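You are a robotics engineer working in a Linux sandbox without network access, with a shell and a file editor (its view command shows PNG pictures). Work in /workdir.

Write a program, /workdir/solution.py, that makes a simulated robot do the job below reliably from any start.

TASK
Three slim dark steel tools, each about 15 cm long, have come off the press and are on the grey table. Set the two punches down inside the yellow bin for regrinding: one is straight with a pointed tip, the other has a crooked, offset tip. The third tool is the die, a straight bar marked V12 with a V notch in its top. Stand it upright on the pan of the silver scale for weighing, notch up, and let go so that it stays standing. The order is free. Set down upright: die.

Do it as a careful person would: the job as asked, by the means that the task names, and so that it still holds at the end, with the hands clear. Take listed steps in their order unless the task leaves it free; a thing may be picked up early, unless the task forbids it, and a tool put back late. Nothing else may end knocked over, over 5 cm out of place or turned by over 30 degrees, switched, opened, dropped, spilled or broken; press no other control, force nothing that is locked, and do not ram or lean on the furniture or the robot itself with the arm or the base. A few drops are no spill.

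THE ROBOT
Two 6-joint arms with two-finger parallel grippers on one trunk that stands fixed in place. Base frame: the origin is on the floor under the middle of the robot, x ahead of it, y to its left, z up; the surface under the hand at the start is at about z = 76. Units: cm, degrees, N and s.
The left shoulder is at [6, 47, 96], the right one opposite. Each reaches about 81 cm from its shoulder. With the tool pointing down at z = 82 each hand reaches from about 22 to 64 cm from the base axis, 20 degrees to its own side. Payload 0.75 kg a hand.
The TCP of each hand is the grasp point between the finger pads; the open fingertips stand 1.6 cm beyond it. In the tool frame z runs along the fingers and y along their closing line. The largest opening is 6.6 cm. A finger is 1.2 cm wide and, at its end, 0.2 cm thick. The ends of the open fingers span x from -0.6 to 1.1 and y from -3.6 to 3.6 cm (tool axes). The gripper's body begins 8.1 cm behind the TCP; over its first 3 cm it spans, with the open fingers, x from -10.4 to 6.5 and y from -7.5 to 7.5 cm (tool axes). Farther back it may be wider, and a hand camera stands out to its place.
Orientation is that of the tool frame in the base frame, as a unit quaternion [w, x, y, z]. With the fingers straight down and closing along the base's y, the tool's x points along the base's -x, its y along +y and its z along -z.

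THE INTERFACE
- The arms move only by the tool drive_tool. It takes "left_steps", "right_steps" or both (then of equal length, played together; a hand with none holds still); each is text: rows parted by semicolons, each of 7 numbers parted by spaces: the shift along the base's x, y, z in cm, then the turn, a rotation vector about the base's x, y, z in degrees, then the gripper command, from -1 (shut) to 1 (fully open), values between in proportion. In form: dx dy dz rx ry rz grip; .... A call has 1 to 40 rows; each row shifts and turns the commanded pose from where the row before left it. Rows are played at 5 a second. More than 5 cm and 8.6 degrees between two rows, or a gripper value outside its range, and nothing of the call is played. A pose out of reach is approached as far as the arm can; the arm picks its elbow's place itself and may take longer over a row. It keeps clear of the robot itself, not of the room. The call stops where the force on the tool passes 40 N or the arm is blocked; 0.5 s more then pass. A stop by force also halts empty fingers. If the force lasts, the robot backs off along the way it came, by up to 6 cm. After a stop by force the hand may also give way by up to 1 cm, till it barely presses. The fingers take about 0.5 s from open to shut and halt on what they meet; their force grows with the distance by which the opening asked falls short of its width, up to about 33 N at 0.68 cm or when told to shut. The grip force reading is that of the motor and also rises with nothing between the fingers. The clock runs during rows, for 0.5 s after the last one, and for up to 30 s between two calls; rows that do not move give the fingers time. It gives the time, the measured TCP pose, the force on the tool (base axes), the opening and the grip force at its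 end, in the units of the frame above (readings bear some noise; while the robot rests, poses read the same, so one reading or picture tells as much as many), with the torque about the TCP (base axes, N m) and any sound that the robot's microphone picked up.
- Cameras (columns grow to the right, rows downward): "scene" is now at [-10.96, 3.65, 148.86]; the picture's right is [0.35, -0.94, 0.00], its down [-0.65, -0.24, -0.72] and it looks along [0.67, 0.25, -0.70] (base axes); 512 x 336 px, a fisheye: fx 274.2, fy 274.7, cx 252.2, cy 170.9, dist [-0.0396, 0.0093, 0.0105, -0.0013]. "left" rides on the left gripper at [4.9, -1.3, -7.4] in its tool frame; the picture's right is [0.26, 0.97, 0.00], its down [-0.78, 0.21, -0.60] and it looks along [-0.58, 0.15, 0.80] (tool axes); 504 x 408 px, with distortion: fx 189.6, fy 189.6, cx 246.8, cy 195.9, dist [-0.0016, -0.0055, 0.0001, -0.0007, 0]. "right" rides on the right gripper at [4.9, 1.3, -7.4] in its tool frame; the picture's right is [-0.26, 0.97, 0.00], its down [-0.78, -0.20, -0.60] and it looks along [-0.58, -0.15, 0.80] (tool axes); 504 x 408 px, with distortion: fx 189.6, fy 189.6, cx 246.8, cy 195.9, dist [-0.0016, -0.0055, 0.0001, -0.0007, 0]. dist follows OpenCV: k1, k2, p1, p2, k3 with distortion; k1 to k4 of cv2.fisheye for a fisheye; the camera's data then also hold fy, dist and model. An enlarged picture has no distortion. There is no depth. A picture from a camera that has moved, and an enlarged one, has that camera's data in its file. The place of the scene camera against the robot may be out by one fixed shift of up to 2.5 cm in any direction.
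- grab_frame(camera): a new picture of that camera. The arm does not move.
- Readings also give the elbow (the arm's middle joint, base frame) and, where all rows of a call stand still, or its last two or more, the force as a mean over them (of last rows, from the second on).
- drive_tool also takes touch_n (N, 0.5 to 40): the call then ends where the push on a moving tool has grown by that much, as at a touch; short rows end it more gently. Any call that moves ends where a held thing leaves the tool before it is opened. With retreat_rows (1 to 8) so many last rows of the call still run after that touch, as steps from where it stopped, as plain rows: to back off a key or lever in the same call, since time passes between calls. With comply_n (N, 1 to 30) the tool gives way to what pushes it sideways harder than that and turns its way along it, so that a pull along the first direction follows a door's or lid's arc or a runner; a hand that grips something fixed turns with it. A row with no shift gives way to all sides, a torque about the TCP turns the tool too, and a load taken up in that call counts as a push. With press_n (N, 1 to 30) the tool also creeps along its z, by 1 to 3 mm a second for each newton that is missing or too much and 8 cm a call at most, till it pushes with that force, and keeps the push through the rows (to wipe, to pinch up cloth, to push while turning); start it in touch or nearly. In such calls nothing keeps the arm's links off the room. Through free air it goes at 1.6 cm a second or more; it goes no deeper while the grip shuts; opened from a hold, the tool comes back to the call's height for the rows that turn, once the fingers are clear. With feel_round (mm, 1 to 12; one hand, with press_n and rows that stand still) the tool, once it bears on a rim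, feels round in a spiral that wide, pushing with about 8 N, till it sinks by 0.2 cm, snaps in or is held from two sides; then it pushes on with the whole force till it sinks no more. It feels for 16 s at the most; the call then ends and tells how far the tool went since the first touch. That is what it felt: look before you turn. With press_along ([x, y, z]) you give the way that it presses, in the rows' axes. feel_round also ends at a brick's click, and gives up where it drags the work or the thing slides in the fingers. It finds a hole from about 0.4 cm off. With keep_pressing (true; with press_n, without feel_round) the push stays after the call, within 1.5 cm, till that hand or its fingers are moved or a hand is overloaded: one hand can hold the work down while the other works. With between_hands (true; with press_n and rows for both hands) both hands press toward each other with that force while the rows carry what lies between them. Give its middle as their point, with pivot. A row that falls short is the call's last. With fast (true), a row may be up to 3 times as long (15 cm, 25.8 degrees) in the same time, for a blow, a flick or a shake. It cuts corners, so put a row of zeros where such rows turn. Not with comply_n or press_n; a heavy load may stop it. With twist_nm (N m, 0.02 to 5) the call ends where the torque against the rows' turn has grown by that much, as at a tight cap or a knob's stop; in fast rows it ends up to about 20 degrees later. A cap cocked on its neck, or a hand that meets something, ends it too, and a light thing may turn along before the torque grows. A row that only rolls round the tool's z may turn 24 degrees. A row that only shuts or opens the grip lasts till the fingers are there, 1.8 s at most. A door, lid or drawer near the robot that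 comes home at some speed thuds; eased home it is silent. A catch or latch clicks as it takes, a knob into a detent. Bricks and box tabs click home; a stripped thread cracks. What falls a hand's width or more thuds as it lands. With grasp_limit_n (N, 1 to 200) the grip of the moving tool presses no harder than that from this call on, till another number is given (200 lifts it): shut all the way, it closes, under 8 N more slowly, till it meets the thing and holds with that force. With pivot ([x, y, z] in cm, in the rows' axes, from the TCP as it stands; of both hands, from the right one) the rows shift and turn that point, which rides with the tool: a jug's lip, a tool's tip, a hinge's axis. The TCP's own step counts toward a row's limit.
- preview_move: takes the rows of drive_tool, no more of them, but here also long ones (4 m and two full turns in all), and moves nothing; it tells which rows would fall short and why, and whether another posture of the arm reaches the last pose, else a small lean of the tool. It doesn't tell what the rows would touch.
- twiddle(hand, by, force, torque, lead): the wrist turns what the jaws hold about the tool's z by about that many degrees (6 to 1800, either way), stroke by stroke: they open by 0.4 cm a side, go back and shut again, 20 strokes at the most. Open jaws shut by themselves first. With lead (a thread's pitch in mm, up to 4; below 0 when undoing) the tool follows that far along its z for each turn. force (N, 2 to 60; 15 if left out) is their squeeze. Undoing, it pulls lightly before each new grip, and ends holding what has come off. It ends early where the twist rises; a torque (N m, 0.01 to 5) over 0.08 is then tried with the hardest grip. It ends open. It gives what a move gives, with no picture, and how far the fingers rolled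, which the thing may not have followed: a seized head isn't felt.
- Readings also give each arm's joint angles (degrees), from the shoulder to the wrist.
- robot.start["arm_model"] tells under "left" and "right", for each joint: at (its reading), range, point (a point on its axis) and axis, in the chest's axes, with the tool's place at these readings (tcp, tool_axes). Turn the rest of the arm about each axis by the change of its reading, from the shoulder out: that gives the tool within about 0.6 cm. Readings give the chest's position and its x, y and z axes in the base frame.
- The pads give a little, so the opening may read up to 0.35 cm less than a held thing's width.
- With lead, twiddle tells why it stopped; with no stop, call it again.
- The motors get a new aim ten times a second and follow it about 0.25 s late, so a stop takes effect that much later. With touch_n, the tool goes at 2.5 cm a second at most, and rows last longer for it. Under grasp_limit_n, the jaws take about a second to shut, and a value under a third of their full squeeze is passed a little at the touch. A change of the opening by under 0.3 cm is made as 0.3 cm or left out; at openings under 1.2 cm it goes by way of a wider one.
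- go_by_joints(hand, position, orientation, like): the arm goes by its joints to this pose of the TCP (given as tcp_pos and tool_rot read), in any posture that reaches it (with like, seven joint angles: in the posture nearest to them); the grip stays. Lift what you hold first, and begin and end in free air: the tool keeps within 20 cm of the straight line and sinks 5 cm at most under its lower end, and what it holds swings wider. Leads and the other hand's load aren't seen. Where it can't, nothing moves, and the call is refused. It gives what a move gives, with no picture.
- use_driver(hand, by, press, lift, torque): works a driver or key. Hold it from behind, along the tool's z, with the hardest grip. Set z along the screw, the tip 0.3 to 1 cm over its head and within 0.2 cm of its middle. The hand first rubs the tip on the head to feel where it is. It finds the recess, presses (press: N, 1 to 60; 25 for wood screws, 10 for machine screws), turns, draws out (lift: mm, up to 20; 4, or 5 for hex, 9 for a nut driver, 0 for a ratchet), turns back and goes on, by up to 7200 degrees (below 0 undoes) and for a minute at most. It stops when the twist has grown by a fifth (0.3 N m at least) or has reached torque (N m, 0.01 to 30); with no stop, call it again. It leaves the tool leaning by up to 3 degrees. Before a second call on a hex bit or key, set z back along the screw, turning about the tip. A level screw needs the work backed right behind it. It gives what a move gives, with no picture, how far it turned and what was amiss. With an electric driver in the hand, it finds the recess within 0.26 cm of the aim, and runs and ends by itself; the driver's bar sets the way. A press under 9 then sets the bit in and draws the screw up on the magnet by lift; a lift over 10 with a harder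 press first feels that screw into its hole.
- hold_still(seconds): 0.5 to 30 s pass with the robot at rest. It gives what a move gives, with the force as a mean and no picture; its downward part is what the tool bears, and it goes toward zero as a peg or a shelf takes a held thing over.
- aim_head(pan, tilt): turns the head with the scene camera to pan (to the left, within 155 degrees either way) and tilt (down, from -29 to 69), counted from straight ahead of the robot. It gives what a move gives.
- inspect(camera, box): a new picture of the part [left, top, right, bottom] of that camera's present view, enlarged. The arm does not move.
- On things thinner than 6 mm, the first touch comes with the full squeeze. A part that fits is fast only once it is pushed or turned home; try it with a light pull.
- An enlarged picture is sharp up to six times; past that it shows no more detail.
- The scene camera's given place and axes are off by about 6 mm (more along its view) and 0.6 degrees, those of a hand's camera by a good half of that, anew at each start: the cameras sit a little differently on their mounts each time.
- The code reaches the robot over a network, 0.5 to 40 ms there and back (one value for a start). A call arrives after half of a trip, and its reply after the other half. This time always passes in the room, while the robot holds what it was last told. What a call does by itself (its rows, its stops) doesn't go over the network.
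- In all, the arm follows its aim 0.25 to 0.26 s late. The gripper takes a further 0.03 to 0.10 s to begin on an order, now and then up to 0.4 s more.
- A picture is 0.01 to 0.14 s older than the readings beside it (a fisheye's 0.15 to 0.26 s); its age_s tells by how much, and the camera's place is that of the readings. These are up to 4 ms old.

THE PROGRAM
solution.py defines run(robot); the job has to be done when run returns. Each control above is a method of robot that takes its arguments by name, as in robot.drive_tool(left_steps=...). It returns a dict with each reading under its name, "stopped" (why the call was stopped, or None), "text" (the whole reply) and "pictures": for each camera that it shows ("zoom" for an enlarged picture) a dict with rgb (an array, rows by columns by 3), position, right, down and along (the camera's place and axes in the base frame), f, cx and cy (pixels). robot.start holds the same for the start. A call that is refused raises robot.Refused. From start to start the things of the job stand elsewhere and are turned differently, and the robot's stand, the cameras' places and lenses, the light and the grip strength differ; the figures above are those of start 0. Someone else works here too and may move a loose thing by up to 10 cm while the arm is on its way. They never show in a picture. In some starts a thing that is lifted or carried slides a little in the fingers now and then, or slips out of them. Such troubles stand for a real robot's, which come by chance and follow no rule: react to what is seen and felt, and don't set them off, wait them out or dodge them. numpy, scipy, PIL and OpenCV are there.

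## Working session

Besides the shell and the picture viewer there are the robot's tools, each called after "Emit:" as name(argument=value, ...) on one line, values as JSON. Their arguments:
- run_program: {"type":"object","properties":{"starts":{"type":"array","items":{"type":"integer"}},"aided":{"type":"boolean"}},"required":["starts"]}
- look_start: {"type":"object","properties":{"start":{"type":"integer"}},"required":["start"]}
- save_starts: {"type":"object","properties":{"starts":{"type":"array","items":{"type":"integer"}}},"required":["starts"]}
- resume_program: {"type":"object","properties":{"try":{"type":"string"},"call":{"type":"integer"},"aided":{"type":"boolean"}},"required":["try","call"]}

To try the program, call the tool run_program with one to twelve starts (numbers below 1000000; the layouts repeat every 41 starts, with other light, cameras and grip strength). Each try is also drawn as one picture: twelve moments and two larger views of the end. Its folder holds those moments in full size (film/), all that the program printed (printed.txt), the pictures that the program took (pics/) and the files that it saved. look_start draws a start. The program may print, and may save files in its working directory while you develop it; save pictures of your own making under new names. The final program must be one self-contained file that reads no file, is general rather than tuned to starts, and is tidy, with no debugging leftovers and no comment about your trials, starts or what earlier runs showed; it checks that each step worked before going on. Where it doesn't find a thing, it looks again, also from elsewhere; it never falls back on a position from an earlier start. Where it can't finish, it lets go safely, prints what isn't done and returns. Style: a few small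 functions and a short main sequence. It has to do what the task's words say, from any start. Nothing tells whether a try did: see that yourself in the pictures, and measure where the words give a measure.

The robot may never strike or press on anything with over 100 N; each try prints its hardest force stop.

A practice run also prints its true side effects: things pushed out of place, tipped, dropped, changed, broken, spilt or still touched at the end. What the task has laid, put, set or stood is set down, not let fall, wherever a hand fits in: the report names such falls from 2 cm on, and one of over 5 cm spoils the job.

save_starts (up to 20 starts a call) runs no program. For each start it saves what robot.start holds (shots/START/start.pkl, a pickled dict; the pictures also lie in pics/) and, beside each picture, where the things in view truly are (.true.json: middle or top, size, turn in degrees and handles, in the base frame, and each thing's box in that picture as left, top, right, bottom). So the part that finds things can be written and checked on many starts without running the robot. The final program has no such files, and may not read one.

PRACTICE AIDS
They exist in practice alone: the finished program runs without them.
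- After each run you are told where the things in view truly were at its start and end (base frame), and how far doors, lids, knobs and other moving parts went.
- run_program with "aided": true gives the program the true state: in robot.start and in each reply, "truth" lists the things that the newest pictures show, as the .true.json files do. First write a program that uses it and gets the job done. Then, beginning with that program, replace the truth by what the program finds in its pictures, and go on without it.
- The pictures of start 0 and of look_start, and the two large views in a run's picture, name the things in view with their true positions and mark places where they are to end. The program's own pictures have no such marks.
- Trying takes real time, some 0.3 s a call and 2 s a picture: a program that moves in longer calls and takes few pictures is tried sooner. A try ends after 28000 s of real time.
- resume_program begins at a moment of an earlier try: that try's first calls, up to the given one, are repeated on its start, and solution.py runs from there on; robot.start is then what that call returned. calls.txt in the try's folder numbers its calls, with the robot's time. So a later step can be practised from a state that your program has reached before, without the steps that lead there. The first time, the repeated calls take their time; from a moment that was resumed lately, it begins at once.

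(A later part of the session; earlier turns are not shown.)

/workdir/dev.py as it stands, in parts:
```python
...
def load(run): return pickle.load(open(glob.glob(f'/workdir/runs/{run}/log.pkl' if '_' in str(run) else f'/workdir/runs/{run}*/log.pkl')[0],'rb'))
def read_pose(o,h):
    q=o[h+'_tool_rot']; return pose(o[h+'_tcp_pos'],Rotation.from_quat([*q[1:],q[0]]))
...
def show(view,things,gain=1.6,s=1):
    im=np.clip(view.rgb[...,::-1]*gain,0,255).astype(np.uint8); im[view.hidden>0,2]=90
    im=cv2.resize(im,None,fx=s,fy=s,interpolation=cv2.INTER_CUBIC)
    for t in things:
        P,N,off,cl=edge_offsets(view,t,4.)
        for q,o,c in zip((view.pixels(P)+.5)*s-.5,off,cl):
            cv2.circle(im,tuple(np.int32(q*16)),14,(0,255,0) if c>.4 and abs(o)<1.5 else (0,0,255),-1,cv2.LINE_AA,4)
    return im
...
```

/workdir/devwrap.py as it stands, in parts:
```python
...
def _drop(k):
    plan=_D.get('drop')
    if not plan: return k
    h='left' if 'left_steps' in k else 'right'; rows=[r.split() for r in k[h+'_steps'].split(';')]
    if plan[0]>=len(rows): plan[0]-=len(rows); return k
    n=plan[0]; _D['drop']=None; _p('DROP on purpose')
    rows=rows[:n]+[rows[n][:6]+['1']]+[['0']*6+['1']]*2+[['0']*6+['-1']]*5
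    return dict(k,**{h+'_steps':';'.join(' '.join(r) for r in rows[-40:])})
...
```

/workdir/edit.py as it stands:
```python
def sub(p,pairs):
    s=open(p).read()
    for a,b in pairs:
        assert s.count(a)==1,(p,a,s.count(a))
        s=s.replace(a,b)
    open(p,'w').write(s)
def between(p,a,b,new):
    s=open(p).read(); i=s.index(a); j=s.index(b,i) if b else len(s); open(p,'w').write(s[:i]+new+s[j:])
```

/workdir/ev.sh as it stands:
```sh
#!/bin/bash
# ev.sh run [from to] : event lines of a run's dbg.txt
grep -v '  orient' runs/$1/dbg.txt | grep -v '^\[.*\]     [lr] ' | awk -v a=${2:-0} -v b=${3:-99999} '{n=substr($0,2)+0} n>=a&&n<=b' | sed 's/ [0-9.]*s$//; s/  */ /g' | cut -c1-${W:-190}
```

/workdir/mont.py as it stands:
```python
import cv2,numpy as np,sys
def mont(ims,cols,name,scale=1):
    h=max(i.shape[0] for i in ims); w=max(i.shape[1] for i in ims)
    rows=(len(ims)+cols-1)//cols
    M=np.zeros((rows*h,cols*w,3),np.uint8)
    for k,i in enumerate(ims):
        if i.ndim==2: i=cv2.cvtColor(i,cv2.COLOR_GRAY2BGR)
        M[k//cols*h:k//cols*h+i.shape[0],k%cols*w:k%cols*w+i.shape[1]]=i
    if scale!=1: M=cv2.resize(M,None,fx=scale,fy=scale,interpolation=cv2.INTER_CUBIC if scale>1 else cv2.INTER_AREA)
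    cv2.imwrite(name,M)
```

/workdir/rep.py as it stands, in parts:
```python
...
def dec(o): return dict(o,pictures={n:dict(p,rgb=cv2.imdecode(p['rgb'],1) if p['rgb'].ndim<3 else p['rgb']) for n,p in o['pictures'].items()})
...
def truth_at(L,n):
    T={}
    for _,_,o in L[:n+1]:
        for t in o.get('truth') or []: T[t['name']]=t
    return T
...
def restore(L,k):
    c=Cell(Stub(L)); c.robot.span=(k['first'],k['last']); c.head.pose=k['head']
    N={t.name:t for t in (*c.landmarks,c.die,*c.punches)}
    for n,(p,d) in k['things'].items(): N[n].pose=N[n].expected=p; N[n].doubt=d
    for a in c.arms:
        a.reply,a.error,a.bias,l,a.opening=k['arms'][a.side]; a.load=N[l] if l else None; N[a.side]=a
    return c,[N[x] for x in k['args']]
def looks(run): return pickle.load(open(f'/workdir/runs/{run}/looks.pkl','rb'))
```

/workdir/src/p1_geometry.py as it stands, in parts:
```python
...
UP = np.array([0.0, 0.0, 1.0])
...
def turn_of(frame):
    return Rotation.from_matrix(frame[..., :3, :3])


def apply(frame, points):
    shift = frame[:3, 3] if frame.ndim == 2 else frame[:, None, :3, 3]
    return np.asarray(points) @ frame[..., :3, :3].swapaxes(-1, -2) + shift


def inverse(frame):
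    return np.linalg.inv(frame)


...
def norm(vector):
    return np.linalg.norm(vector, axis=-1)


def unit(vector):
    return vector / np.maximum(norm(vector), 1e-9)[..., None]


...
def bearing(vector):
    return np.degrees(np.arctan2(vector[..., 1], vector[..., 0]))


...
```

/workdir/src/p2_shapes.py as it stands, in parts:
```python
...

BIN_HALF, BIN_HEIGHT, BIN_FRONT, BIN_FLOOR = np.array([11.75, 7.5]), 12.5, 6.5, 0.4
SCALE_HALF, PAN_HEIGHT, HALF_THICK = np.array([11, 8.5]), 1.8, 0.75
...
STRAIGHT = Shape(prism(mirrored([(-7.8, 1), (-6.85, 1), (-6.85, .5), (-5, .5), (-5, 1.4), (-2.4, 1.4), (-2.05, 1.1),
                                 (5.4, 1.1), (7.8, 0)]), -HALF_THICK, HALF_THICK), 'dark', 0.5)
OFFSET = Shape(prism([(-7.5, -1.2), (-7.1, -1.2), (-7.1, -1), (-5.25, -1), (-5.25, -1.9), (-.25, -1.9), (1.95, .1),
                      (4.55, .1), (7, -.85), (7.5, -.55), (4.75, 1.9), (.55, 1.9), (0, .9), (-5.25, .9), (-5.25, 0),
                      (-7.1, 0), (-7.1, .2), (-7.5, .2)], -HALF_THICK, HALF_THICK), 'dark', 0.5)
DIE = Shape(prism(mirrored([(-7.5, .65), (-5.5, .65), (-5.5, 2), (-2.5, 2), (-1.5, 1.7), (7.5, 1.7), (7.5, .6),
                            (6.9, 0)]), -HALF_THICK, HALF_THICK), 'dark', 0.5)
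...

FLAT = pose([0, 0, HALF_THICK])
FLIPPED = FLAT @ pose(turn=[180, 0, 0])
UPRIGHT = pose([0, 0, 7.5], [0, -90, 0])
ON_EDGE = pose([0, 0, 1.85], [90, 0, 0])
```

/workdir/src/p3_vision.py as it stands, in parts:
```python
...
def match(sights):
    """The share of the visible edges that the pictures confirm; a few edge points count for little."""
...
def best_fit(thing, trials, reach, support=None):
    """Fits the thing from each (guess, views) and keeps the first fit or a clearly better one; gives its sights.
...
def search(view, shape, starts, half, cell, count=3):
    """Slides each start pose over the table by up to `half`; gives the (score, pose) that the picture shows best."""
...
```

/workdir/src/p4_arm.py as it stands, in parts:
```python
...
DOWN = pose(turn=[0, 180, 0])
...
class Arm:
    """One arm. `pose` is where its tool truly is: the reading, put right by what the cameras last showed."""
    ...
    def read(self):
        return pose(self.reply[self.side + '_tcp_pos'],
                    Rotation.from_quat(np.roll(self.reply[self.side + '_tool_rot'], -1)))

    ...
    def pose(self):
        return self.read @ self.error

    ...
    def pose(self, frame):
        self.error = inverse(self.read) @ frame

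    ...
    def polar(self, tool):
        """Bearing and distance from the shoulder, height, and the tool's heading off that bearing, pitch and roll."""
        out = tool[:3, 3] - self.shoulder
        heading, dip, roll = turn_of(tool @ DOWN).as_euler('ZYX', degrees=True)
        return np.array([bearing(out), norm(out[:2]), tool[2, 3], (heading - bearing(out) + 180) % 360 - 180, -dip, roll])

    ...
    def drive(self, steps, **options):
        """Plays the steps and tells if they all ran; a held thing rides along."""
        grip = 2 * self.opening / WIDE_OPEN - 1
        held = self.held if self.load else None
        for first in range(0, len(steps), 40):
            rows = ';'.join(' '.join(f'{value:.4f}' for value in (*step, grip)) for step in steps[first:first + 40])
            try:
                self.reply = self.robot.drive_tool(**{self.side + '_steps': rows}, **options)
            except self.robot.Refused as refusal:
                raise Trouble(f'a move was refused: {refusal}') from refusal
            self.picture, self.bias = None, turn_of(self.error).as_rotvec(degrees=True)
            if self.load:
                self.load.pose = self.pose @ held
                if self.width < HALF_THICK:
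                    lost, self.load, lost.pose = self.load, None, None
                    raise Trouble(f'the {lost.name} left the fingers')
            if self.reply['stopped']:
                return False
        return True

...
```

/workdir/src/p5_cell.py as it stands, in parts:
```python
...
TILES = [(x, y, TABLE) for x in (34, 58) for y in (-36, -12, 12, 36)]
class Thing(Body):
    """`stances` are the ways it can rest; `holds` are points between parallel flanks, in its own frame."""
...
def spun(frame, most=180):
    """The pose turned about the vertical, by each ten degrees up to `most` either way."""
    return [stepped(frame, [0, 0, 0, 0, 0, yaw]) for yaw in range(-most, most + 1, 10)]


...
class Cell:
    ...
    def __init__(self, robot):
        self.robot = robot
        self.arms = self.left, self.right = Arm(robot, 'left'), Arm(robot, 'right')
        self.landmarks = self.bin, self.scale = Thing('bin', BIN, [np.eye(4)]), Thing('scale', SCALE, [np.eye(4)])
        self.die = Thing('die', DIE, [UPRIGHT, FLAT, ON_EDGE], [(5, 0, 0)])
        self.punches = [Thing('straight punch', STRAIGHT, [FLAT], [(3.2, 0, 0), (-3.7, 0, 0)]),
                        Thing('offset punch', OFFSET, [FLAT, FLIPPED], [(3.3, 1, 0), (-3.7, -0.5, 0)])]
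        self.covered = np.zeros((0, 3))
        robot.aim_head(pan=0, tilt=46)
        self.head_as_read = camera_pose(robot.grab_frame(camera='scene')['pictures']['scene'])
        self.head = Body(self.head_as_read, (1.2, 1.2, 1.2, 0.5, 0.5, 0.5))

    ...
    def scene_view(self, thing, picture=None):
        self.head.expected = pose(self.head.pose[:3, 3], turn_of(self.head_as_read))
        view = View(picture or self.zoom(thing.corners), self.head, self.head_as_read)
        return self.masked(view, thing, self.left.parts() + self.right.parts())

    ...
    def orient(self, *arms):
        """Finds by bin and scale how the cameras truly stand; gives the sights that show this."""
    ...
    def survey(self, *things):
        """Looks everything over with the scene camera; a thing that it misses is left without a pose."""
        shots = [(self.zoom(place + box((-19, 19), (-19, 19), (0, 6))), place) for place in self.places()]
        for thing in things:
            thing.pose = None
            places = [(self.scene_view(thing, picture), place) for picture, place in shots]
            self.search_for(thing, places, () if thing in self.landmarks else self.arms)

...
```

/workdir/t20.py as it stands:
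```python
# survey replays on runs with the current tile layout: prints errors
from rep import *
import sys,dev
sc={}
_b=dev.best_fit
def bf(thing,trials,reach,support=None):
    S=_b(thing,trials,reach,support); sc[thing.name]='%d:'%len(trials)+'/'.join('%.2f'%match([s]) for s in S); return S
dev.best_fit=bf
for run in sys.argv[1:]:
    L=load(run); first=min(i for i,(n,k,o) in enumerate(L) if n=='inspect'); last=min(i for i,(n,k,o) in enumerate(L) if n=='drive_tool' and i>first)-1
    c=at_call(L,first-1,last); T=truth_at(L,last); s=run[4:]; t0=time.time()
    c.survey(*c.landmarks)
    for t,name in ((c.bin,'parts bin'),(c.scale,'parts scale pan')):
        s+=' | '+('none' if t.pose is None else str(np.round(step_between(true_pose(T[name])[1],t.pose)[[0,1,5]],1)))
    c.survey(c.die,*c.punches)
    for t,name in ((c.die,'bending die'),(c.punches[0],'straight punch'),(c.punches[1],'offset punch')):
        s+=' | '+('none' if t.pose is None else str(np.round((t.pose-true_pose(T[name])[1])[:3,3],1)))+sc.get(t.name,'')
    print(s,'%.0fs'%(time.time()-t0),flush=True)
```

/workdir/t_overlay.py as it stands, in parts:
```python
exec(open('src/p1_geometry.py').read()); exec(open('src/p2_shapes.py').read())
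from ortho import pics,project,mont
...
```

```bash
cd /workdir && export OMP_NUM_THREADS=1 && python3 - <<'EOF'
from rep import *
L=load('016_start22')
for n in (109,110,111,148,149,186,187,188):
    o=L[n][2]; print(n,list(o['pictures']),[ (t['name'],t['centre'],t['tilt'],t['yaw']) for t in (o.get('truth') or []) if t['name']=='straight punch'], np.round(Arm.polar(type('A',(),{'shoulder':np.array([6,47,96.])}),read_pose(o,'left')),1))
print(L[111][2]['text'])
EOF
ls runs/016_start22/film | head -30
```

```text
109 [] [('straight punch', [35.9, 36.0, 76.7], 90, -54.0)] [-13.7  31.2  78.  -74.7  29.2  -0.1]
110 [] [('straight punch', [34.9, 36.2, 80.1], 105, 99.0)] [-14.   30.3  82.1 -73.3  29.   -3. ]
111 [] [('straight punch', [35.4, 36.2, 76.7], 90, 99.0)] [-13.9  30.7  89.2 -73.3  29.1  -2.6]
148 [] [('straight punch', [35.1, 36.3, 76.8], 90, -22.0)] [-13.2  31.4  78.  -95.1  20.7  -0.6]
149 [] [('straight punch', [34.4, 36.4, 76.7], 90, 70.0)] [-13.5  30.8  81.2 -94.5  21.6  -1.9]
186 [] [('straight punch', [34.2, 36.5, 76.8], 90, -20.0)] [-13.5  30.6  78.1 -94.2  38.7  -0.7]
187 [] [('straight punch', [33.7, 36.7, 80.1], 115, -105.0)] [-13.6  30.2  82.6 -92.8  39.2  -2.7]
188 [] [('straight punch', [32.9, 38.7, 77.3], 88, 147.0)] [-13.6  30.4  90.3 -93.   39.4  -2.4]
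time_s: 145.1
left_tcp_pos: [35.79, 39.65, 89.25]
left_tool_rot: [0.167, 0.671, 0.697, -0.189]
left_ft_force: [0.9, 0.4, 1.4]
left_torque: [-0.1, 0.26, -0.12]
left_grip_width: 0.0
left_grip_force: 14.9
left_joint angles: [-4.5, 2.3, 0.0, 127.1, 34.2, 59.5, -112.4]
left_elbow: [13.1, 47.59, 125.71]
right_tcp_pos: [29.66, -47.09, 106.1]
right_tool_rot: [0.003, -0.01, 1.0, 0.029]
right_ft_force: [-2.7, -0.1, -1.7]
right_torque: [-0.02, -0.16, 0.01]
right_grip_width: 6.6
right_grip_force: 0.0
right_joint angles: [-3.0, -23.3, 0.0, 113.1, 3.3, 90.2, -4.1]
right_elbow: [-0.4, -46.68, 125.91]
left joints allow a turn about the tool's z of: [60.0, -280.0]
chest position: [-0.02, 0.01, 96.01]
chest axes: [[1.0, 0.0, 0.0], [0.0, 1.0, 0.0], [0.0, 0.0, 1.0]]
head pan, tilt: [0.0, 46.1]
stopped in row 5 (left hand): the held thing left the tool; the commanded pose is now the measured one
00_0s.png
01_23s.png
02_55s.png
03_80s.png
04_101s.png
05_139s.png
06_177s.png
07_210s.png
08_249s.png
09_313s.png
10_396s.png
11_456s.png
```

```bash
cd /workdir && export OMP_NUM_THREADS=1 && cat > t21.py <<'EOF'
# all punch picks: grip, tilt after lift, outcome
from rep import *
import sys,os,re
for run in sorted(os.listdir('runs')):
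    if not re.match(sys.argv[1],run): continue
    L=load(run); dbg=open(f'runs/{run}/dbg.txt').read()
    for i,(n,k,o) in enumerate(L):
        if n!='drive_tool': continue
        h='left' if 'left_steps' in k else 'right'; rows=np.array([r.split() for r in k[h+'_steps'].split(';')],float)
        if len(rows)==3 and abs(rows[:,:6]).max()==0 and rows[0,6]==-1 and 1<o[h+'_grip_width']<4.5:
            P=read_pose(o,h); T=[t for t in truth_at(L,i).values() if 'punch' in t['name'] or 'die' in t['name']]; t=min(T,key=lambda t:norm(np.subtract(t['centre'],P[:3,3]))); name=t['name']
            if 'die' in name: continue
            pitch=-turn_of(P@DOWN).as_euler('ZYX',degrees=True)[1]
            s='%-12s %3d %-8s %s F%4.1f w%.2f z%.1f p%3.0f off%.1f:'%(run,i,name[:8],h[0],o[h+'_grip_force'],o[h+'_grip_width'],P[2,3],pitch,norm((t['centre']-P[:3,3])[:2]))
            for j in range(i+1,len(L)):
                n2,k2,o2=L[j]
                if n2!='drive_tool' or h+'_steps' not in k2: continue
                if float(k2[h+'_steps'].split()[-1])>-1: break
                if o2[h+'_grip_width']<.75: s+=' LOST z%.1f %s dt%.1f'%(o2[h+'_tcp_pos'][2],(o2['stopped'] or '')[11:18],o2['time_s']-o['time_s']); break
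                t2=truth_at(L,j)[name]; Q=read_pose(o2,h); loc=apply(inverse(Q),t2['centre'])
                if j<i+9: s+=' (%.1f,%.1f|%d)'%(loc[0],loc[2],t2['tilt'])
            print(s+(' *drop test' if 'DROP on' in dbg else ''))
EOF
python3 t21.py '01[346]_' | cut -c1-150
```

```text
013_start0    97 straight l F33.2 w2.32 z78.0 p 22 off3.6: (-2.5,2.4|91) (-1.3,2.7|100) (-2.7,2.3|109) (-2.6,2.3|112)
013_start0   136 offset p r F33.3 w1.76 z77.6 p-20 off3.6: (3.0,2.0|89) (3.0,2.1|45) (3.1,2.2|38)
013_start17  464 straight l F33.1 w2.34 z78.0 p 21 off3.1: (-2.2,2.2|91) (-2.0,2.2|98) (-2.6,2.1|100) (-2.5,2.1|112)
013_start17  506 offset p r F32.9 w1.75 z78.0 p 21 off3.2: (-2.4,2.3|89) (-2.6,2.1|40) (-2.5,2.2|27)
013_start2   227 straight l F33.2 w2.29 z78.2 p 22 off3.1: (-2.4,2.6|90) LOST z90.5 row 5 ( dt4.7
013_start2   308 straight l F32.8 w2.34 z78.5 p 34 off2.7: (-1.1,2.9|91) (-2.2,3.4|104) (-1.9,3.2|116)
013_start2   365 offset p r F32.8 w1.82 z77.4 p-16 off4.1: (4.1,1.7|89) (4.2,2.3|35) (4.2,2.3|35)
013_start5   113 straight l F32.3 w2.30 z77.6 p 17 off3.4: (-2.9,1.9|90) (-1.5,2.2|106) (-1.5,2.4|116) (-1.5,2.3|111)
013_start5   152 offset p r F33.8 w1.76 z77.9 p 28 off3.3: (-2.1,2.5|89) (-2.0,2.6|87) (-2.0,2.5|70) (-2.1,2.5|69)
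013_start9    87 straight l F21.2 w2.31 z77.9 p 21 off3.4: (-2.5,2.5|99) (-2.6,2.6|104) (-2.6,2.6|118) (-2.6,2.5|117)
013_start9   128 offset p r F20.8 w1.77 z77.5 p-37 off4.0: (2.6,2.9|89) (2.6,2.9|75) (2.6,2.8|68)
014_start10   89 straight l F29.7 w2.27 z77.8 p 20 off3.8: (-3.4,2.3|90) (-1.7,4.6|156) (-1.6,4.5|159) (-1.7,4.6|155)
014_start10  145 offset p l F29.2 w2.77 z77.6 p 26 off5.2: (-4.3,2.9|91) (-4.1,3.0|111) (-4.1,3.0|111) (-4.0,3.1|117)
014_start11   88 straight l F23.3 w2.34 z78.2 p 23 off3.1: (-1.8,3.1|105) (-2.6,2.7|110) (-2.2,2.5|114) (-2.2,2.7|124)
014_start11  146 offset p r F23.0 w2.78 z77.2 p-26 off4.7: (4.0,2.6|89) (3.8,2.7|104) (3.8,2.8|104)
014_start13  117 straight l F32.8 w2.28 z78.2 p 22 off3.9: (-2.8,2.9|92) LOST z88.9 row 4 ( dt4.7
014_start13  147 straight l F33.0 w2.28 z78.3 p 30 off4.0: (-2.3,3.3|91) (-3.3,3.1|106) (-3.3,3.1|106) (-3.0,3.5|124)
014_start13  190 offset p r F33.0 w1.77 z77.9 p-36 off3.6: (2.1,2.9|89) (2.1,3.3|29) (2.4,3.5|11) (2.5,3.5|10)
014_start15   95 straight l F24.9 w2.33 z77.8 p 20 off3.1: (-2.6,2.1|90) (-2.3,2.2|99) (-2.6,2.2|110) (-2.6,2.2|109)
014_start15  135 offset p l F25.0 w2.77 z78.1 p 29 off3.6: (-2.4,2.8|92) (-2.8,2.9|116) (-2.8,2.8|116) (-2.8,2.8|115)
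014_start20  100 straight l F33.2 w2.32 z77.6 p 18 off3.3: (-3.0,1.9|90) (-2.1,2.5|111) (-2.2,2.9|132) (-2.4,3.0|129)
014_start20  140 offset p r F32.8 w1.77 z77.3 p-36 off3.7: (2.7,2.5|90) (2.7,2.9|78) (2.2,3.4|63)
014_start3   122 straight l F31.9 w2.34 z77.7 p 19 off2.6: (-2.2,1.8|90) (-1.8,1.8|98) (-2.2,1.9|113) (-2.1,1.8|110)
014_start3   170 offset p l F32.2 w2.77 z77.5 p 28 off3.3: (-2.4,2.1|92) (-2.5,2.5|116) (-2.5,2.4|117) (-2.4,2.4|119)
014_start6   102 straight l F28.2 w2.30 z77.9 p 28 off3.5: (-2.6,2.6|91) (-2.4,2.6|122) (-2.5,2.6|126) (-2.5,2.5|119)
014_start6   142 offset p r F25.7 w1.86 z78.3 p 23 off3.2: (-1.6,2.5|88) (-2.2,2.6|80) (-3.2,2.4|79)
014_start8    89 straight l F27.7 w2.32 z77.6 p 18 off2.6: (-2.3,1.5|90) (-2.6,1.9|110) (-2.5,2.0|116) (-2.4,2.1|117)
014_start8   129 offset p r F27.7 w1.76 z77.6 p-21 off4.2: (3.6,2.3|88) (3.4,2.5|42) (3.2,2.5|23) (3.1,2.8|25)
016_start1   111 straight l F28.3 w2.38 z77.4 p-38 off3.3: (2.1,2.6|90) (1.7,2.6|126) (1.7,2.6|132) (1.7,2.6|132)
016_start1   154 offset p r F28.0 w2.76 z77.9 p 10 off3.4: LOST z82.0 row 8 ( dt2.8
016_start1   194 offset p l F27.5 w2.76 z78.0 p 28 off3.9: (-2.8,2.8|91) (-3.2,2.9|119) (-3.0,3.1|123) (-2.9,3.3|127)
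016_start12  109 straight l F32.5 w2.70 z77.7 p  8 off3.8: (-3.4,2.5|77) (-3.4,2.7|66) (-3.0,2.8|56) (-3.0,2.8|56)
016_start12  150 offset p l F32.8 w2.77 z78.1 p 20 off3.3: (-2.7,2.3|92) (-2.7,2.2|106) (-2.7,2.2|106) (-2.8,2.2|108)
016_start16  104 straight l F32.8 w2.34 z77.0 p-24 off3.9: (3.3,1.9|91) (1.6,2.2|119) (1.6,2.2|119) (1.7,2.2|120)
016_start16  145 offset p r F32.5 w1.76 z77.8 p 18 off3.5: (-3.0,2.0|89) (-3.0,2.1|80) (-3.1,2.1|71)
016_start18  111 straight l F33.2 w2.37 z77.7 p-38 off2.5: (1.6,2.3|90) (2.7,2.7|124) (2.7,2.7|128) (2.5,2.7|129)
016_start18  152 offset p r F33.5 w1.77 z77.9 p 20 off3.0: LOST z80.8 row 7 ( dt2.3
016_start18  191 offset p r F33.0 w1.77 z77.9 p 19 off2.9: (-2.1,1.9|89) (-2.5,1.9|65) (-2.6,1.9|35) (-2.5,2.0|33)
016_start19  143 straight l F33.1 w2.34 z78.0 p 28 off2.9: (-2.0,2.5|91) (-2.7,2.8|91) (-2.0,2.5|117) (-2.0,2.7|121)
016_start19  186 offset p r F32.8 w1.76 z77.8 p 19 off3.5: (-3.0,2.0|89) (-2.7,2.2|74) (-2.7,2.3|67) (-2.7,2.3|65)
016_start21  110 straight l F26.3 w2.33 z77.6 p-17 off3.5: (3.1,1.7|90) (2.7,2.1|106) (2.6,2.1|109) (2.6,2.2|109)
016_start21  151 offset p r F26.4 w1.76 z78.0 p-20 off3.9: (2.8,2.3|89) (2.6,2.6|41) (3.3,2.8|27) (3.1,2.7|35)
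016_start22  109 straight l F20.5 w2.31 z78.0 p 29 off3.6: (-2.0,3.4|105) LOST z89.2 row 5 ( dt5.0
016_start22  148 straight l F20.8 w2.31 z78.0 p 21 off3.8: LOST z81.2 row 6 ( dt2.1
016_start22  186 straight l F21.6 w2.31 z78.1 p 39 off3.7: (-1.1,4.2|115) LOST z90.3 row 5 ( dt4.9
016_start22  306 offset p l F21.5 w2.85 z78.0 p 29 off4.2: (-3.1,3.0|91) (-3.1,3.2|117) (-3.0,3.3|125) (-3.1,3.4|127)
016_start27  110 straight l F33.0 w2.34 z78.0 p 30 off3.0: (-1.8,2.6|91) (-1.7,2.8|103) (-2.3,2.6|112) (-2.4,2.6|114)
016_start27  153 offset p r F33.0 w2.78 z77.9 p 28 off3.0: (-2.1,2.4|88) (-2.4,2.5|111) (-2.3,2.6|121) (-2.4,2.6|121)
016_start29  111 straight l F33.3 w2.38 z77.3 p-37 off3.5: (2.4,2.5|90) (2.0,2.3|96) (2.1,2.7|125) (2.0,2.7|129)
016_start29  153 offset p r F33.2 w1.90 z77.6 p 44 off3.3: (-1.6,2.9|89) (-1.1,3.1|48) (-1.4,3.1|43) (-1.3,3.2|32)
016_start31  110 straight l F33.3 w2.38 z76.6 p-34 off3.5: LOST z79.6 row 6 ( dt2.1
016_start31  147 straight l F32.6 w2.38 z76.9 p-25 off3.2: (2.6,1.5|90) (2.2,1.7|114) (2.2,1.7|116) (2.2,1.9|121)
016_start31  188 offset p l F32.8 w2.77 z77.6 p 35 off4.2: (-2.6,2.9|92) (-2.5,4.1|129) (-2.7,3.9|130) (-2.7,3.9|131)
016_start4   121 straight l F31.6 w2.35 z78.0 p-42 off3.9: (1.8,3.4|90) (1.5,3.2|99) (2.0,2.5|120) (2.0,2.4|121)
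016_start4   162 offset p r F31.9 w1.78 z77.7 p 44 off2.8: (-1.5,2.7|89) (-1.6,2.8|78) (-1.6,2.9|63) (-1.6,2.9|63)
016_start7   131 straight l F21.4 w2.38 z77.5 p-39 off3.7: (2.3,2.9|91) (1.9,2.6|97) (2.5,2.7|125) (2.5,2.6|126)
016_start7   175 offset p r F21.0 w1.79 z78.1 p-40 off3.3: (1.8,3.0|89) (2.2,3.6|79) (2.5,2.8|84) (2.5,2.8|84)
```

```bash
cd /workdir && for r in 7 19; do echo == $r; W=150 ./ev.sh 016_start$r | grep -B4 -A4 TROUBLE | cut -c1-150; done; for r in runs/016_*; do echo -n "${r:9} "; W=250 ./ev.sh ${r:5} | grep 'look_at_load.*die at' | sed -E 's/.*load [0-9.]+ [0-9.]+ (\[[^]]*\]).* lean ([0-9.]+) low ([0-9.]+).*tilt ([0-9]+) low ([0-9.]+).*/\2\/\4 \3\/\5 |/' | tr -d '\n'; echo; done
```

```text
== 7
[ 95 105.2] search_for True 0.78 die at [ 65.7 -15.3 85.3] az -47 lean 0.0 low 77.80 ax [-0. 0.] | TRUE [64.9, -14.5, 85.3] yaw 40.0 tilt 0 low 77.8
[ 95 105.2] >> pick left straight punch 
[102 127.6] look_at True 0.63 [0.63, 0.8] straight punch at [36.4 30.7 76.7] az 90 lean 90.0 low 76.00 | TRUE [36.0, 31.0, 76.7] yaw -90.0 tilt 90 low
[107 131.3] look_at True 0.73 [0.73, 0.81] straight punch at [36.3 31. 76.7] az 91 lean 90.0 low 76.00 | TRUE [36.0, 31.0, 76.7] yaw -90.0 tilt 90 low
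[110 139.7] !! TROUBLE the fingers missed the straight punch
[110 139.7] >> pick left straight punch 
[117 144.6] look_at True 0.74 [0.74] straight punch at [45.3 27.5 76.7] az 86 lean 90.0 low 76.00 | TRUE [45.0, 27.6, 76.7] yaw -95.0 tilt 90 low 76.0
[117 144.6] !! TROUBLE the straight punch has been moved
[117 144.6] >> pick left straight punch 
[123 156.0] look_at True 0.66 [0.66, 0.78] straight punch at [45.9 27.8 76.7] az 86 lean 90.0 low 75.99 | TRUE [45.0, 27.6, 76.7] yaw -95.0 tilt 90 lo
[128 159.8] look_at True 0.71 [0.71, 0.81] straight punch at [45.6 27.9 76.7] az 86 lean 90.0 low 75.99 | TRUE [45.0, 27.6, 76.7] yaw -95.0 tilt 90 lo
[132 169.4] >> lay_in_bin left
== 19
[ 95 104.9] search_for True 0.56 die at [ 63.3 -14.7 85.3] az -12 lean 0.0 low 77.80 ax [0. 0.] | TRUE [65.9, -14.3, 85.3] yaw -80.0 tilt 0 low 77.8
[ 95 104.9] >> pick left straight punch 
[102 128.5] look_at True 0.66 [0.66, 0.8] straight punch at [36. 31. 76.7] az 90 lean 90.0 low 76.00 | TRUE [36.0, 31.0, 76.7] yaw -90.0 tilt 90 low 7
[107 131.9] look_at False 0.29 [] straight punch none [-0. 0. -0.2 0.7 -0.5 -1.9]
[107 131.9] !! TROUBLE the straight punch is not where it was
[107 131.9] >> punch_in_bin straight punch
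[112 140.1] look_in_bin 0.0
[128 150.8] search_for True 0.72 straight punch at [39.7 37.2 76.7] az 90 lean 90.0 low 76.00 | TRUE [39.4, 37.1, 76.7] yaw -90.0 tilt 90 low 76.0
[128 150.8] >> pick left straight punch 
start1 8.2/8 82.49/82.2 |0.7/1 79.68/79.5 |0.2/1 78.19/78.0 |0.3/1 77.82/77.8 |
start12 6.7/6 84.35/84.4 |0.6/1 81.71/81.8 |0.4/1 79.24/79.3 |0.3/1 77.81/77.9 |
start16 3.9/3 79.57/79.6 |1.2/1 79.35/79.4 |0.2/0 78.06/78.1 |
start18 5.1/5 83.83/83.7 |0.6/0 81.25/81.3 |0.8/1 79.29/79.2 |0.5/1 77.86/77.8 |
start19 5.2/5 83.52/83.5 |0.2/1 81.08/81.1 |0.6/1 78.80/78.8 |0.3/1 77.76/77.8 |
start21 3.9/4 82.94/82.9 |0.6/1 80.22/80.2 |0.1/1 78.38/78.4 |0.7/1 77.66/77.8 |
start22 5.4/7 83.46/83.3 |2.2/3 80.62/80.5 |0.4/1 78.95/78.9 |0.1/0 77.86/77.8 |
start27 1.3/2 83.74/83.7 |0.8/1 81.36/81.4 |0.8/1 78.87/79.0 |0.1/1 77.67/77.8 |
start29 3.2/3 83.78/83.9 |0.5/1 81.53/81.6 |0.2/1 79.04/79.1 |0.1/1 77.75/77.9 |
start31 5.9/6 79.53/79.5 |0.6/1 78.38/78.5 |0.4/1 78.21/78.3 |0.2/1 77.65/77.8 |
start4 5.4/5 83.16/83.1 |0.2/1 80.69/80.7 |0.2/1 78.88/78.8 |0.5/1 77.86/77.8 |
start7 3.5/4 84.31/84.2 |1.3/1 81.71/81.8 |0.3/0 79.42/79.5 |0.3/0 77.77/77.9 |
```

```bash
cd /workdir && export OMP_NUM_THREADS=1 OPENBLAS_NUM_THREADS=1 && python3 - <<'EOF'
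from dev import *
for n,S in (('straight',STRAIGHT),('offset',OFFSET),('die',DIE)):
    o=S.faces[-1][:,:2]; x,y=o.T; c=x*np.roll(y,-1)-np.roll(x,-1)*y; A=c.sum()/2; C=np.array([((x+np.roll(x,-1))*c).sum(),((y+np.roll(y,-1))*c).sum()])/6/A
    H=o[ConvexHull(o).vertices]; print(n,A,C)
    for a,b in zip(H,np.roll(H,-1,0)):
        t=(C-a)@unit(b-a); print('   ',a,b,'t %.2f of %.2f'%(t,norm(b-a)),'STABLE' if 0<t<norm(b-a) else '')
EOF
```

```text
straight 30.935000000000002 [-0.32  0.  ]
    [-7.8  1. ] [-7.8 -1. ] t 1.00 of 2.00 STABLE
    [-7.8 -1. ] [-5.  -1.4] t 7.26 of 2.83 
    [-5.  -1.4] [-2.4 -1.4] t 4.68 of 2.60 
    [-2.4 -1.4] [ 5.4 -1.1] t 2.13 of 7.81 STABLE
    [ 5.4 -1.1] [7.8 0. ] t -4.74 of 2.64 
    [7.8 0. ] [5.4 1.1] t 7.38 of 2.64 
    [5.4 1.1] [-2.4  1.4] t 5.68 of 7.81 STABLE
    [-2.4  1.4] [-5.   1.4] t -2.08 of 2.60 
    [-5.   1.4] [-7.8  1. ] t -4.43 of 2.83 
offset 30.230000000000004 [-0.48 -0.01]
    [ 7.5  -0.55] [4.75 1.9 ] t 6.32 of 3.68 
    [4.75 1.9 ] [0.55 1.9 ] t 5.23 of 4.20 
    [0.55 1.9 ] [-5.25  0.9 ] t 1.34 of 5.89 STABLE
    [-5.25  0.9 ] [-7.5  0.2] t -4.29 of 2.36 
    [-7.5  0.2] [-7.5 -1.2] t 0.21 of 1.40 STABLE
    [-7.5 -1.2] [-5.25 -1.9 ] t 6.35 of 2.36 
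    [-5.25 -1.9 ] [-0.25 -1.9 ] t 4.77 of 5.00 STABLE
    [-0.25 -1.9 ] [ 7.   -0.85] t 0.04 of 7.33 STABLE
    [ 7.   -0.85] [ 7.5  -0.55] t -5.98 of 0.58 
die 48.54 [ 0.35 -0.  ]
    [ 7.5 -1.7] [7.5 1.7] t 1.70 of 3.40 STABLE
    [7.5 1.7] [-2.5  2. ] t 7.10 of 10.00 STABLE
    [-2.5  2. ] [-5.5  2. ] t -2.85 of 3.00 
    [-5.5  2. ] [-7.5   0.65] t -3.73 of 2.41 
    [-7.5   0.65] [-7.5  -0.65] t 0.65 of 1.30 STABLE
    [-7.5  -0.65] [-5.5 -2. ] t 6.14 of 2.41 
    [-5.5 -2. ] [-2.5 -2. ] t 5.85 of 3.00 
    [-2.5 -2. ] [ 7.5 -1.7] t 2.91 of 10.00 STABLE
```

```bash
cd /workdir && export OMP_NUM_THREADS=1 OPENBLAS_NUM_THREADS=1 && python3 - <<'EOF'
from edit import *
sub('src/p2_shapes.py',[("ON_EDGE = pose([0, 0, 1.85], [90, 0, 0])\n",""),
("BIN_HALF, BIN_HEIGHT,",'''def on_edge(a, b):
    """The stance of a tool that rests on the line from a to b of its outline."""
    rolled = pose(turn=[90, 0, 0]) @ pose(turn=-bearing(np.subtract(b, a)) * UP)
    return pose(-apply(rolled, [*a, 0])[2] * UP) @ rolled


BIN_HALF, BIN_HEIGHT,''')])
between('src/p5_cell.py',"        self.die = Thing(","        self.covered = np","""        self.die = Thing('die', DIE, DIE_STANCES, [(5, 0, 0)])
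        self.punches = [Thing('straight punch', STRAIGHT, STRAIGHT_STANCES, [(3.2, 0, 0), (-3.7, 0, 0)]),
                        Thing('offset punch', OFFSET, OFFSET_STANCES, [(3.3, 1, 0), (-3.7, -0.5, 0)])]
""")
between('src/p2_shapes.py',"FLAT = pose",None,'''FLAT, FLIPPED = pose([0, 0, HALF_THICK]), pose([0, 0, HALF_THICK], [180, 0, 0])
UPRIGHT = pose([0, 0, 7.5], [0, -90, 0])
STRAIGHT_STANCES = FLAT, on_edge((-2.4, -1.4), (5.4, -1.1))
OFFSET_STANCES = FLAT, FLIPPED, on_edge((.55, 1.9), (-5.25, .9)), on_edge((-5.25, -1.9), (-.25, -1.9))
DIE_STANCES = UPRIGHT, FLAT, on_edge((-2.5, -2), (7.5, -1.7))
''')
EOF
cat > t22.py <<'EOF'
# replays the survey of one thing between two calls: t22.py run first last name
from rep import *
import sys,dev
run,first,last,name=sys.argv[1],int(sys.argv[2]),int(sys.argv[3]),sys.argv[4]
L=load(run); k=[k for k in looks(run) if k['last']<first][-1]; c,_=restore(L,k); c.robot.span=(first,last)
for a in c.arms: a.reply=L[first-1][2]; a.load=None
t=[t for t in (c.die,*c.punches) if t.name.startswith(name)][0]
_b=dev.best_fit
def bf(thing,trials,reach,support=None):
    S=_b(thing,trials,reach,support)
    if thing is t: print(len(trials),['%.2f'%match([s]) for s in S],thing.pose[:3,3],thing.pose[2,:3]); cv2.imwrite('v/s.jpg',np.hstack([cv2.resize(show(v,[t]),(512,512)) for v,_ in S]))
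    return S
dev.best_fit=bf
t0=time.time(); c.survey(t); print(t.pose,time.time()-t0)
EOF
python3 t22.py 016_start22 197 210 straight; ls runs | grep -E '^016_' | xargs -P2 -n6 python3 t20.py
```

```text
14 ['0.39', '0.56'] [56.42 14.43 77.31] [-0.04  1.    0.  ]
None 5.677688360214233
start22 | [-1.5 -0.4  1. ] | [-1.  -0.4  0.2] | [-0.5 -0.1 -0. ]3:0.84/0.78 | [-0.3  0.3 -0. ]1:0.81/0.47 | [-0.2 -0.  -0. ]2:0.79/0.35 25s
start1 | [-0.6  1.   0.4] | [-0.3  0.9  0.1] | [ 0.6  0.1 -0. ]6:0.71/0.75 | [0.5 0.2 0. ]3:0.79/0.52 | [ 0.9 -0.1 -0. ]3:0.75/0.57 27s
start12 | [ 0.9 -1.4 -0.4] | [ 1.  -1.8 -0.4] | [ 0.4 -0.4 -0. ]3:0.78/0.62 | [ 0.5 -0.   0. ]3:0.79/0.37 | [ 0.4 -0.4 -0. ]1:0.76/0.51 27s
start27 | [ 1.8 -1.5  0.8] | [ 2.  -1.5  0.3] | [ 0.3 -0.6 -0. ]6:0.73/0.79 | [-0.2 -0.7 -0. ]10:0.74/0.46 | [ 0.1 -0.6 -0. ]13:0.75/0.60 33s
start16 | [-1.1  0.4 -0.7] | [-1.   0.1 -0.3] | [-0.1 -0.8 -0. ]3:0.54/0.77 | [ 0.5 -0.4 -0. ]12:0.76/0.53 | [ 11.5 -17.1   1. ]11:0.84/0.15 34s
start29 | [-0.  -2.  -0.5] | [ 0.1 -2.3 -0.2] | [ 0.2 -0.4 -0. ]6:0.84/0.78 | [0.4 0.2 0. ]4:0.75/0.47 | [ 0.5 -0.1 -0. ]4:0.75/0.54 31s
start18 | [ 0.4  0.3 -0.2] | [ 0.5 -0.1  0. ] | [ 0.6  0.5 -0. ]3:0.75/0.66 | [0.9 1.1 0. ]6:0.78/0.55 | [ 0.6  0.7 -0. ]3:0.73/0.42 32s
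start31 | [ 2.5 -1.4  0.5] | [ 3.  -1.4  0.3] | [ 1.2 -0.2 -0. ]15:0.76/0.64 | [ 0.1  0.1 -0. ]14:0.54/0.61 | [ 0.5  0.3 -0. ]5:0.72/0.54 37s
start19 | [ 1.1 -1.4 -0.4] | [ 1.5 -1.6 -0.3] | [ 0.4 -0.3 -0. ]4:0.78/0.72 | [ 0.1 -0.  -0. ]1:0.77/0.56 | [ 0.2 -0.2 -0. ]6:0.75/0.36 28s
start4 | [ 1.3 -0.6  0. ] | [ 1.9 -0.5  0.5] | [ 0.6 -0.2 -0. ]3:0.73/0.84 | [-0.3 -0.3 -0. ]17:0.59/0.57 | [ 0.4 -0.5 -0. ]2:0.71/0.54 29s
start21 | [ 0.6 -2.6  0.5] | [ 0.8 -2.9 -0.2] | none9:0.60/0.37 | [ 0.2 -0.2 -0. ]6:0.67/0.70 | [ 0.3 -0.2 -0. ]10:0.75/0.45 30s
start7 | [ 0.4  0.1 -0.1] | [ 0.9 -0.2 -0.1] | [ 0.6 -0.6 -0. ]3:0.71/0.71 | [ 0.2 -0.7 -0. ]1:0.78/0.55 | [ 0.5 -0.9 -0. ]1:0.76/0.49 26s
```

```bash
cd /workdir && export OMP_NUM_THREADS=1 OPENBLAS_NUM_THREADS=1 && python3 - <<'EOF'
from rep import *
L=load('016_start22'); ims=[]
for n in (200,209,262,263,264):
    if L[n][0]=='inspect':
        im=dec(L[n][2])['pictures']['zoom']['rgb']; print(n,L[n][1]); ims.append(cv2.resize(np.clip(im[...,::-1]*1.5,0,255).astype(np.uint8),(512,512*im.shape[0]//im.shape[1])))
print([(n,L[n][1].get('camera')) for n in list(range(197,211))+list(range(261,268))])
M=np.zeros((512,512*len(ims),3),np.uint8)
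for i,im in enumerate(ims): M[:im.shape[0],512*i:512*i+512]=im
cv2.imwrite('v/s.jpg',M)
EOF
```

```text
200 {'camera': 'scene', 'box': [54, 153, 214, 313]}
209 {'camera': 'left', 'box': [0, 0, 504, 408]}
262 {'camera': 'left', 'box': [0, 0, 504, 408]}
263 {'camera': 'scene', 'box': [156, 171, 274, 290]}
264 {'camera': 'scene', 'box': [239, 121, 325, 207]}
[(197, 'scene'), (198, 'scene'), (199, 'scene'), (200, 'scene'), (201, 'scene'), (202, 'scene'), (203, 'scene'), (204, 'scene'), (205, 'scene'), (206, 'scene'), (207, 'scene'), (208, 'scene'), (209, 'left'), (210, 'right'), (261, None), (262, 'left'), (263, 'scene'), (264, 'scene'), (265, 'scene'), (266, 'scene'), (267, 'scene')]
```

View /workdir/v/s.jpg

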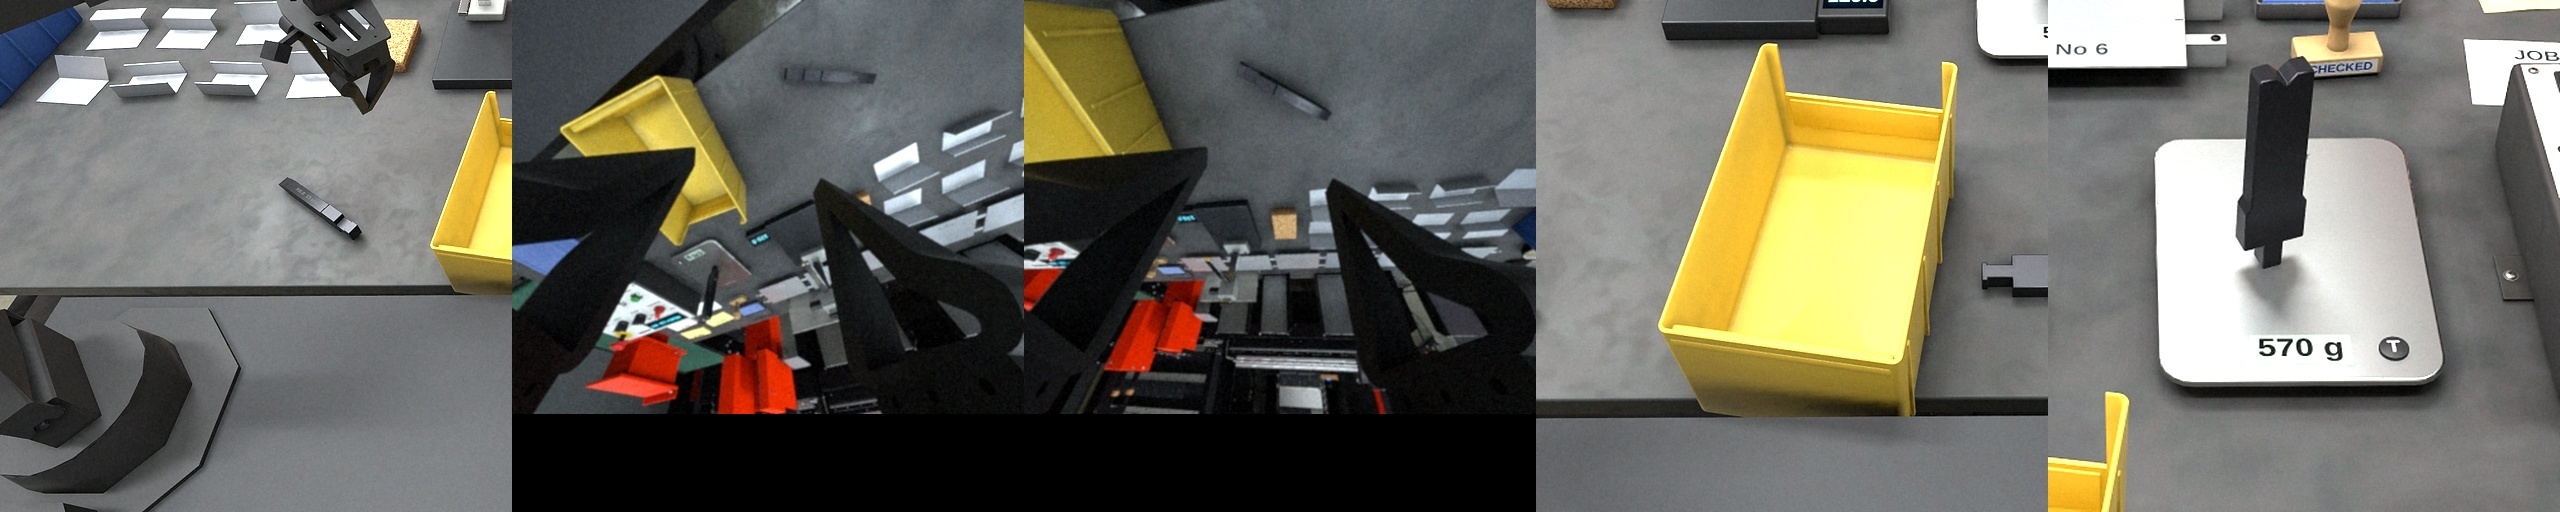

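```bash
cd /workdir && export OMP_NUM_THREADS=1 OPENBLAS_NUM_THREADS=1 && cat > t23.py <<'EOF'
from rep import *
L=load('016_start22'); first,last=197,210; k=[k for k in looks('016_start22') if k['last']<first][-1]; c,_=restore(L,k); c.robot.span=(first,last)
for a in c.arms: a.reply=L[first-1][2]; a.load=None
t=c.punches[0]; t.pose=None; c.orient(*c.arms)
v=c.scene_view(t,dec(L[200][2])['pictures']['zoom']); ims=[]
for st in t.stances:
    F=search(v,t.shape,spun(pose(TILES[3])@st),13,.6)
    for sc,g in F:
        S=best_fit(t,[(g,[v])],10); print('%.2f'%sc,g[:3,3],bearing(g[:3,0]).round(),'->%.2f'%match(S),t.pose[:3,3],bearing(t.pose[:3,0]).round())
        if len(ims)<6: ims.append(show(v,[t],s=3)[3*150:3*260,3*260:3*380])
cv2.imwrite('v/s.jpg',np.hstack(ims))
EOF
python3 t23.py
```

```text
0.36 [21.6  24.8  76.75] -90.0 ->0.26 [21.53 25.07 76.75] -90.0
0.35 [31.8  36.8  76.75] 60.0 ->0.30 [32.06 37.25 76.75] 61.0
0.35 [21.6  27.8  76.75] -90.0 ->0.27 [21.52 28.39 76.75] -91.0
0.49 [21.   27.8  77.31] 90.0 ->0.31 [21.1  28.04 77.31] 90.0
0.48 [21.   30.8  77.31] 90.0 ->0.32 [21.08 30.97 77.31] 91.0
0.48 [21.   30.8  77.31] -90.0 ->0.33 [21.1  31.01 77.31] -90.0
```

View /workdir/v/s.jpg

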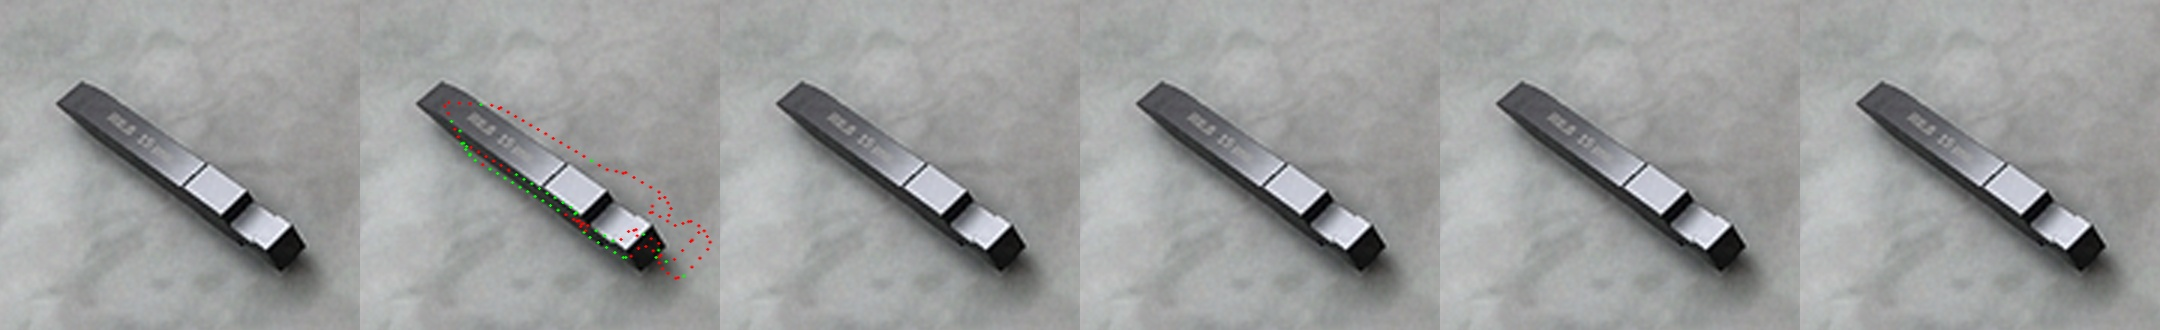

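```bash
cd /workdir && export OMP_NUM_THREADS=1 OPENBLAS_NUM_THREADS=1 && cat >> t23.py <<'EOF'
ims=[]
for az in (50,55,60):
    F=search(v,t.shape,[pose([33,38.7,76],[0,0,az])@t.stances[1]],3,.6,1); sc,g=F[0]
    S=best_fit(t,[(g,[v])],10); print('%.2f'%sc,g[:3,3],bearing(g[:3,0]).round(),'->%.2f'%match(S),t.pose[:3,3],bearing(t.pose[:3,0]).round())
    ims.append(show(v,[t],s=4)[4*150:4*260,4*260:4*380])
cv2.imwrite('v/s.jpg',np.hstack(ims))
EOF
python3 t23.py | tail -3
```

```text
0.26 [33.   38.1  77.31] 50.0 ->0.78 [32.36 38.66 77.31] 57.0
0.67 [32.4  38.7  77.31] 55.0 ->0.78 [32.36 38.66 77.31] 57.0
0.51 [32.4  38.7  77.31] 60.0 ->0.78 [32.36 38.66 77.31] 57.0
```

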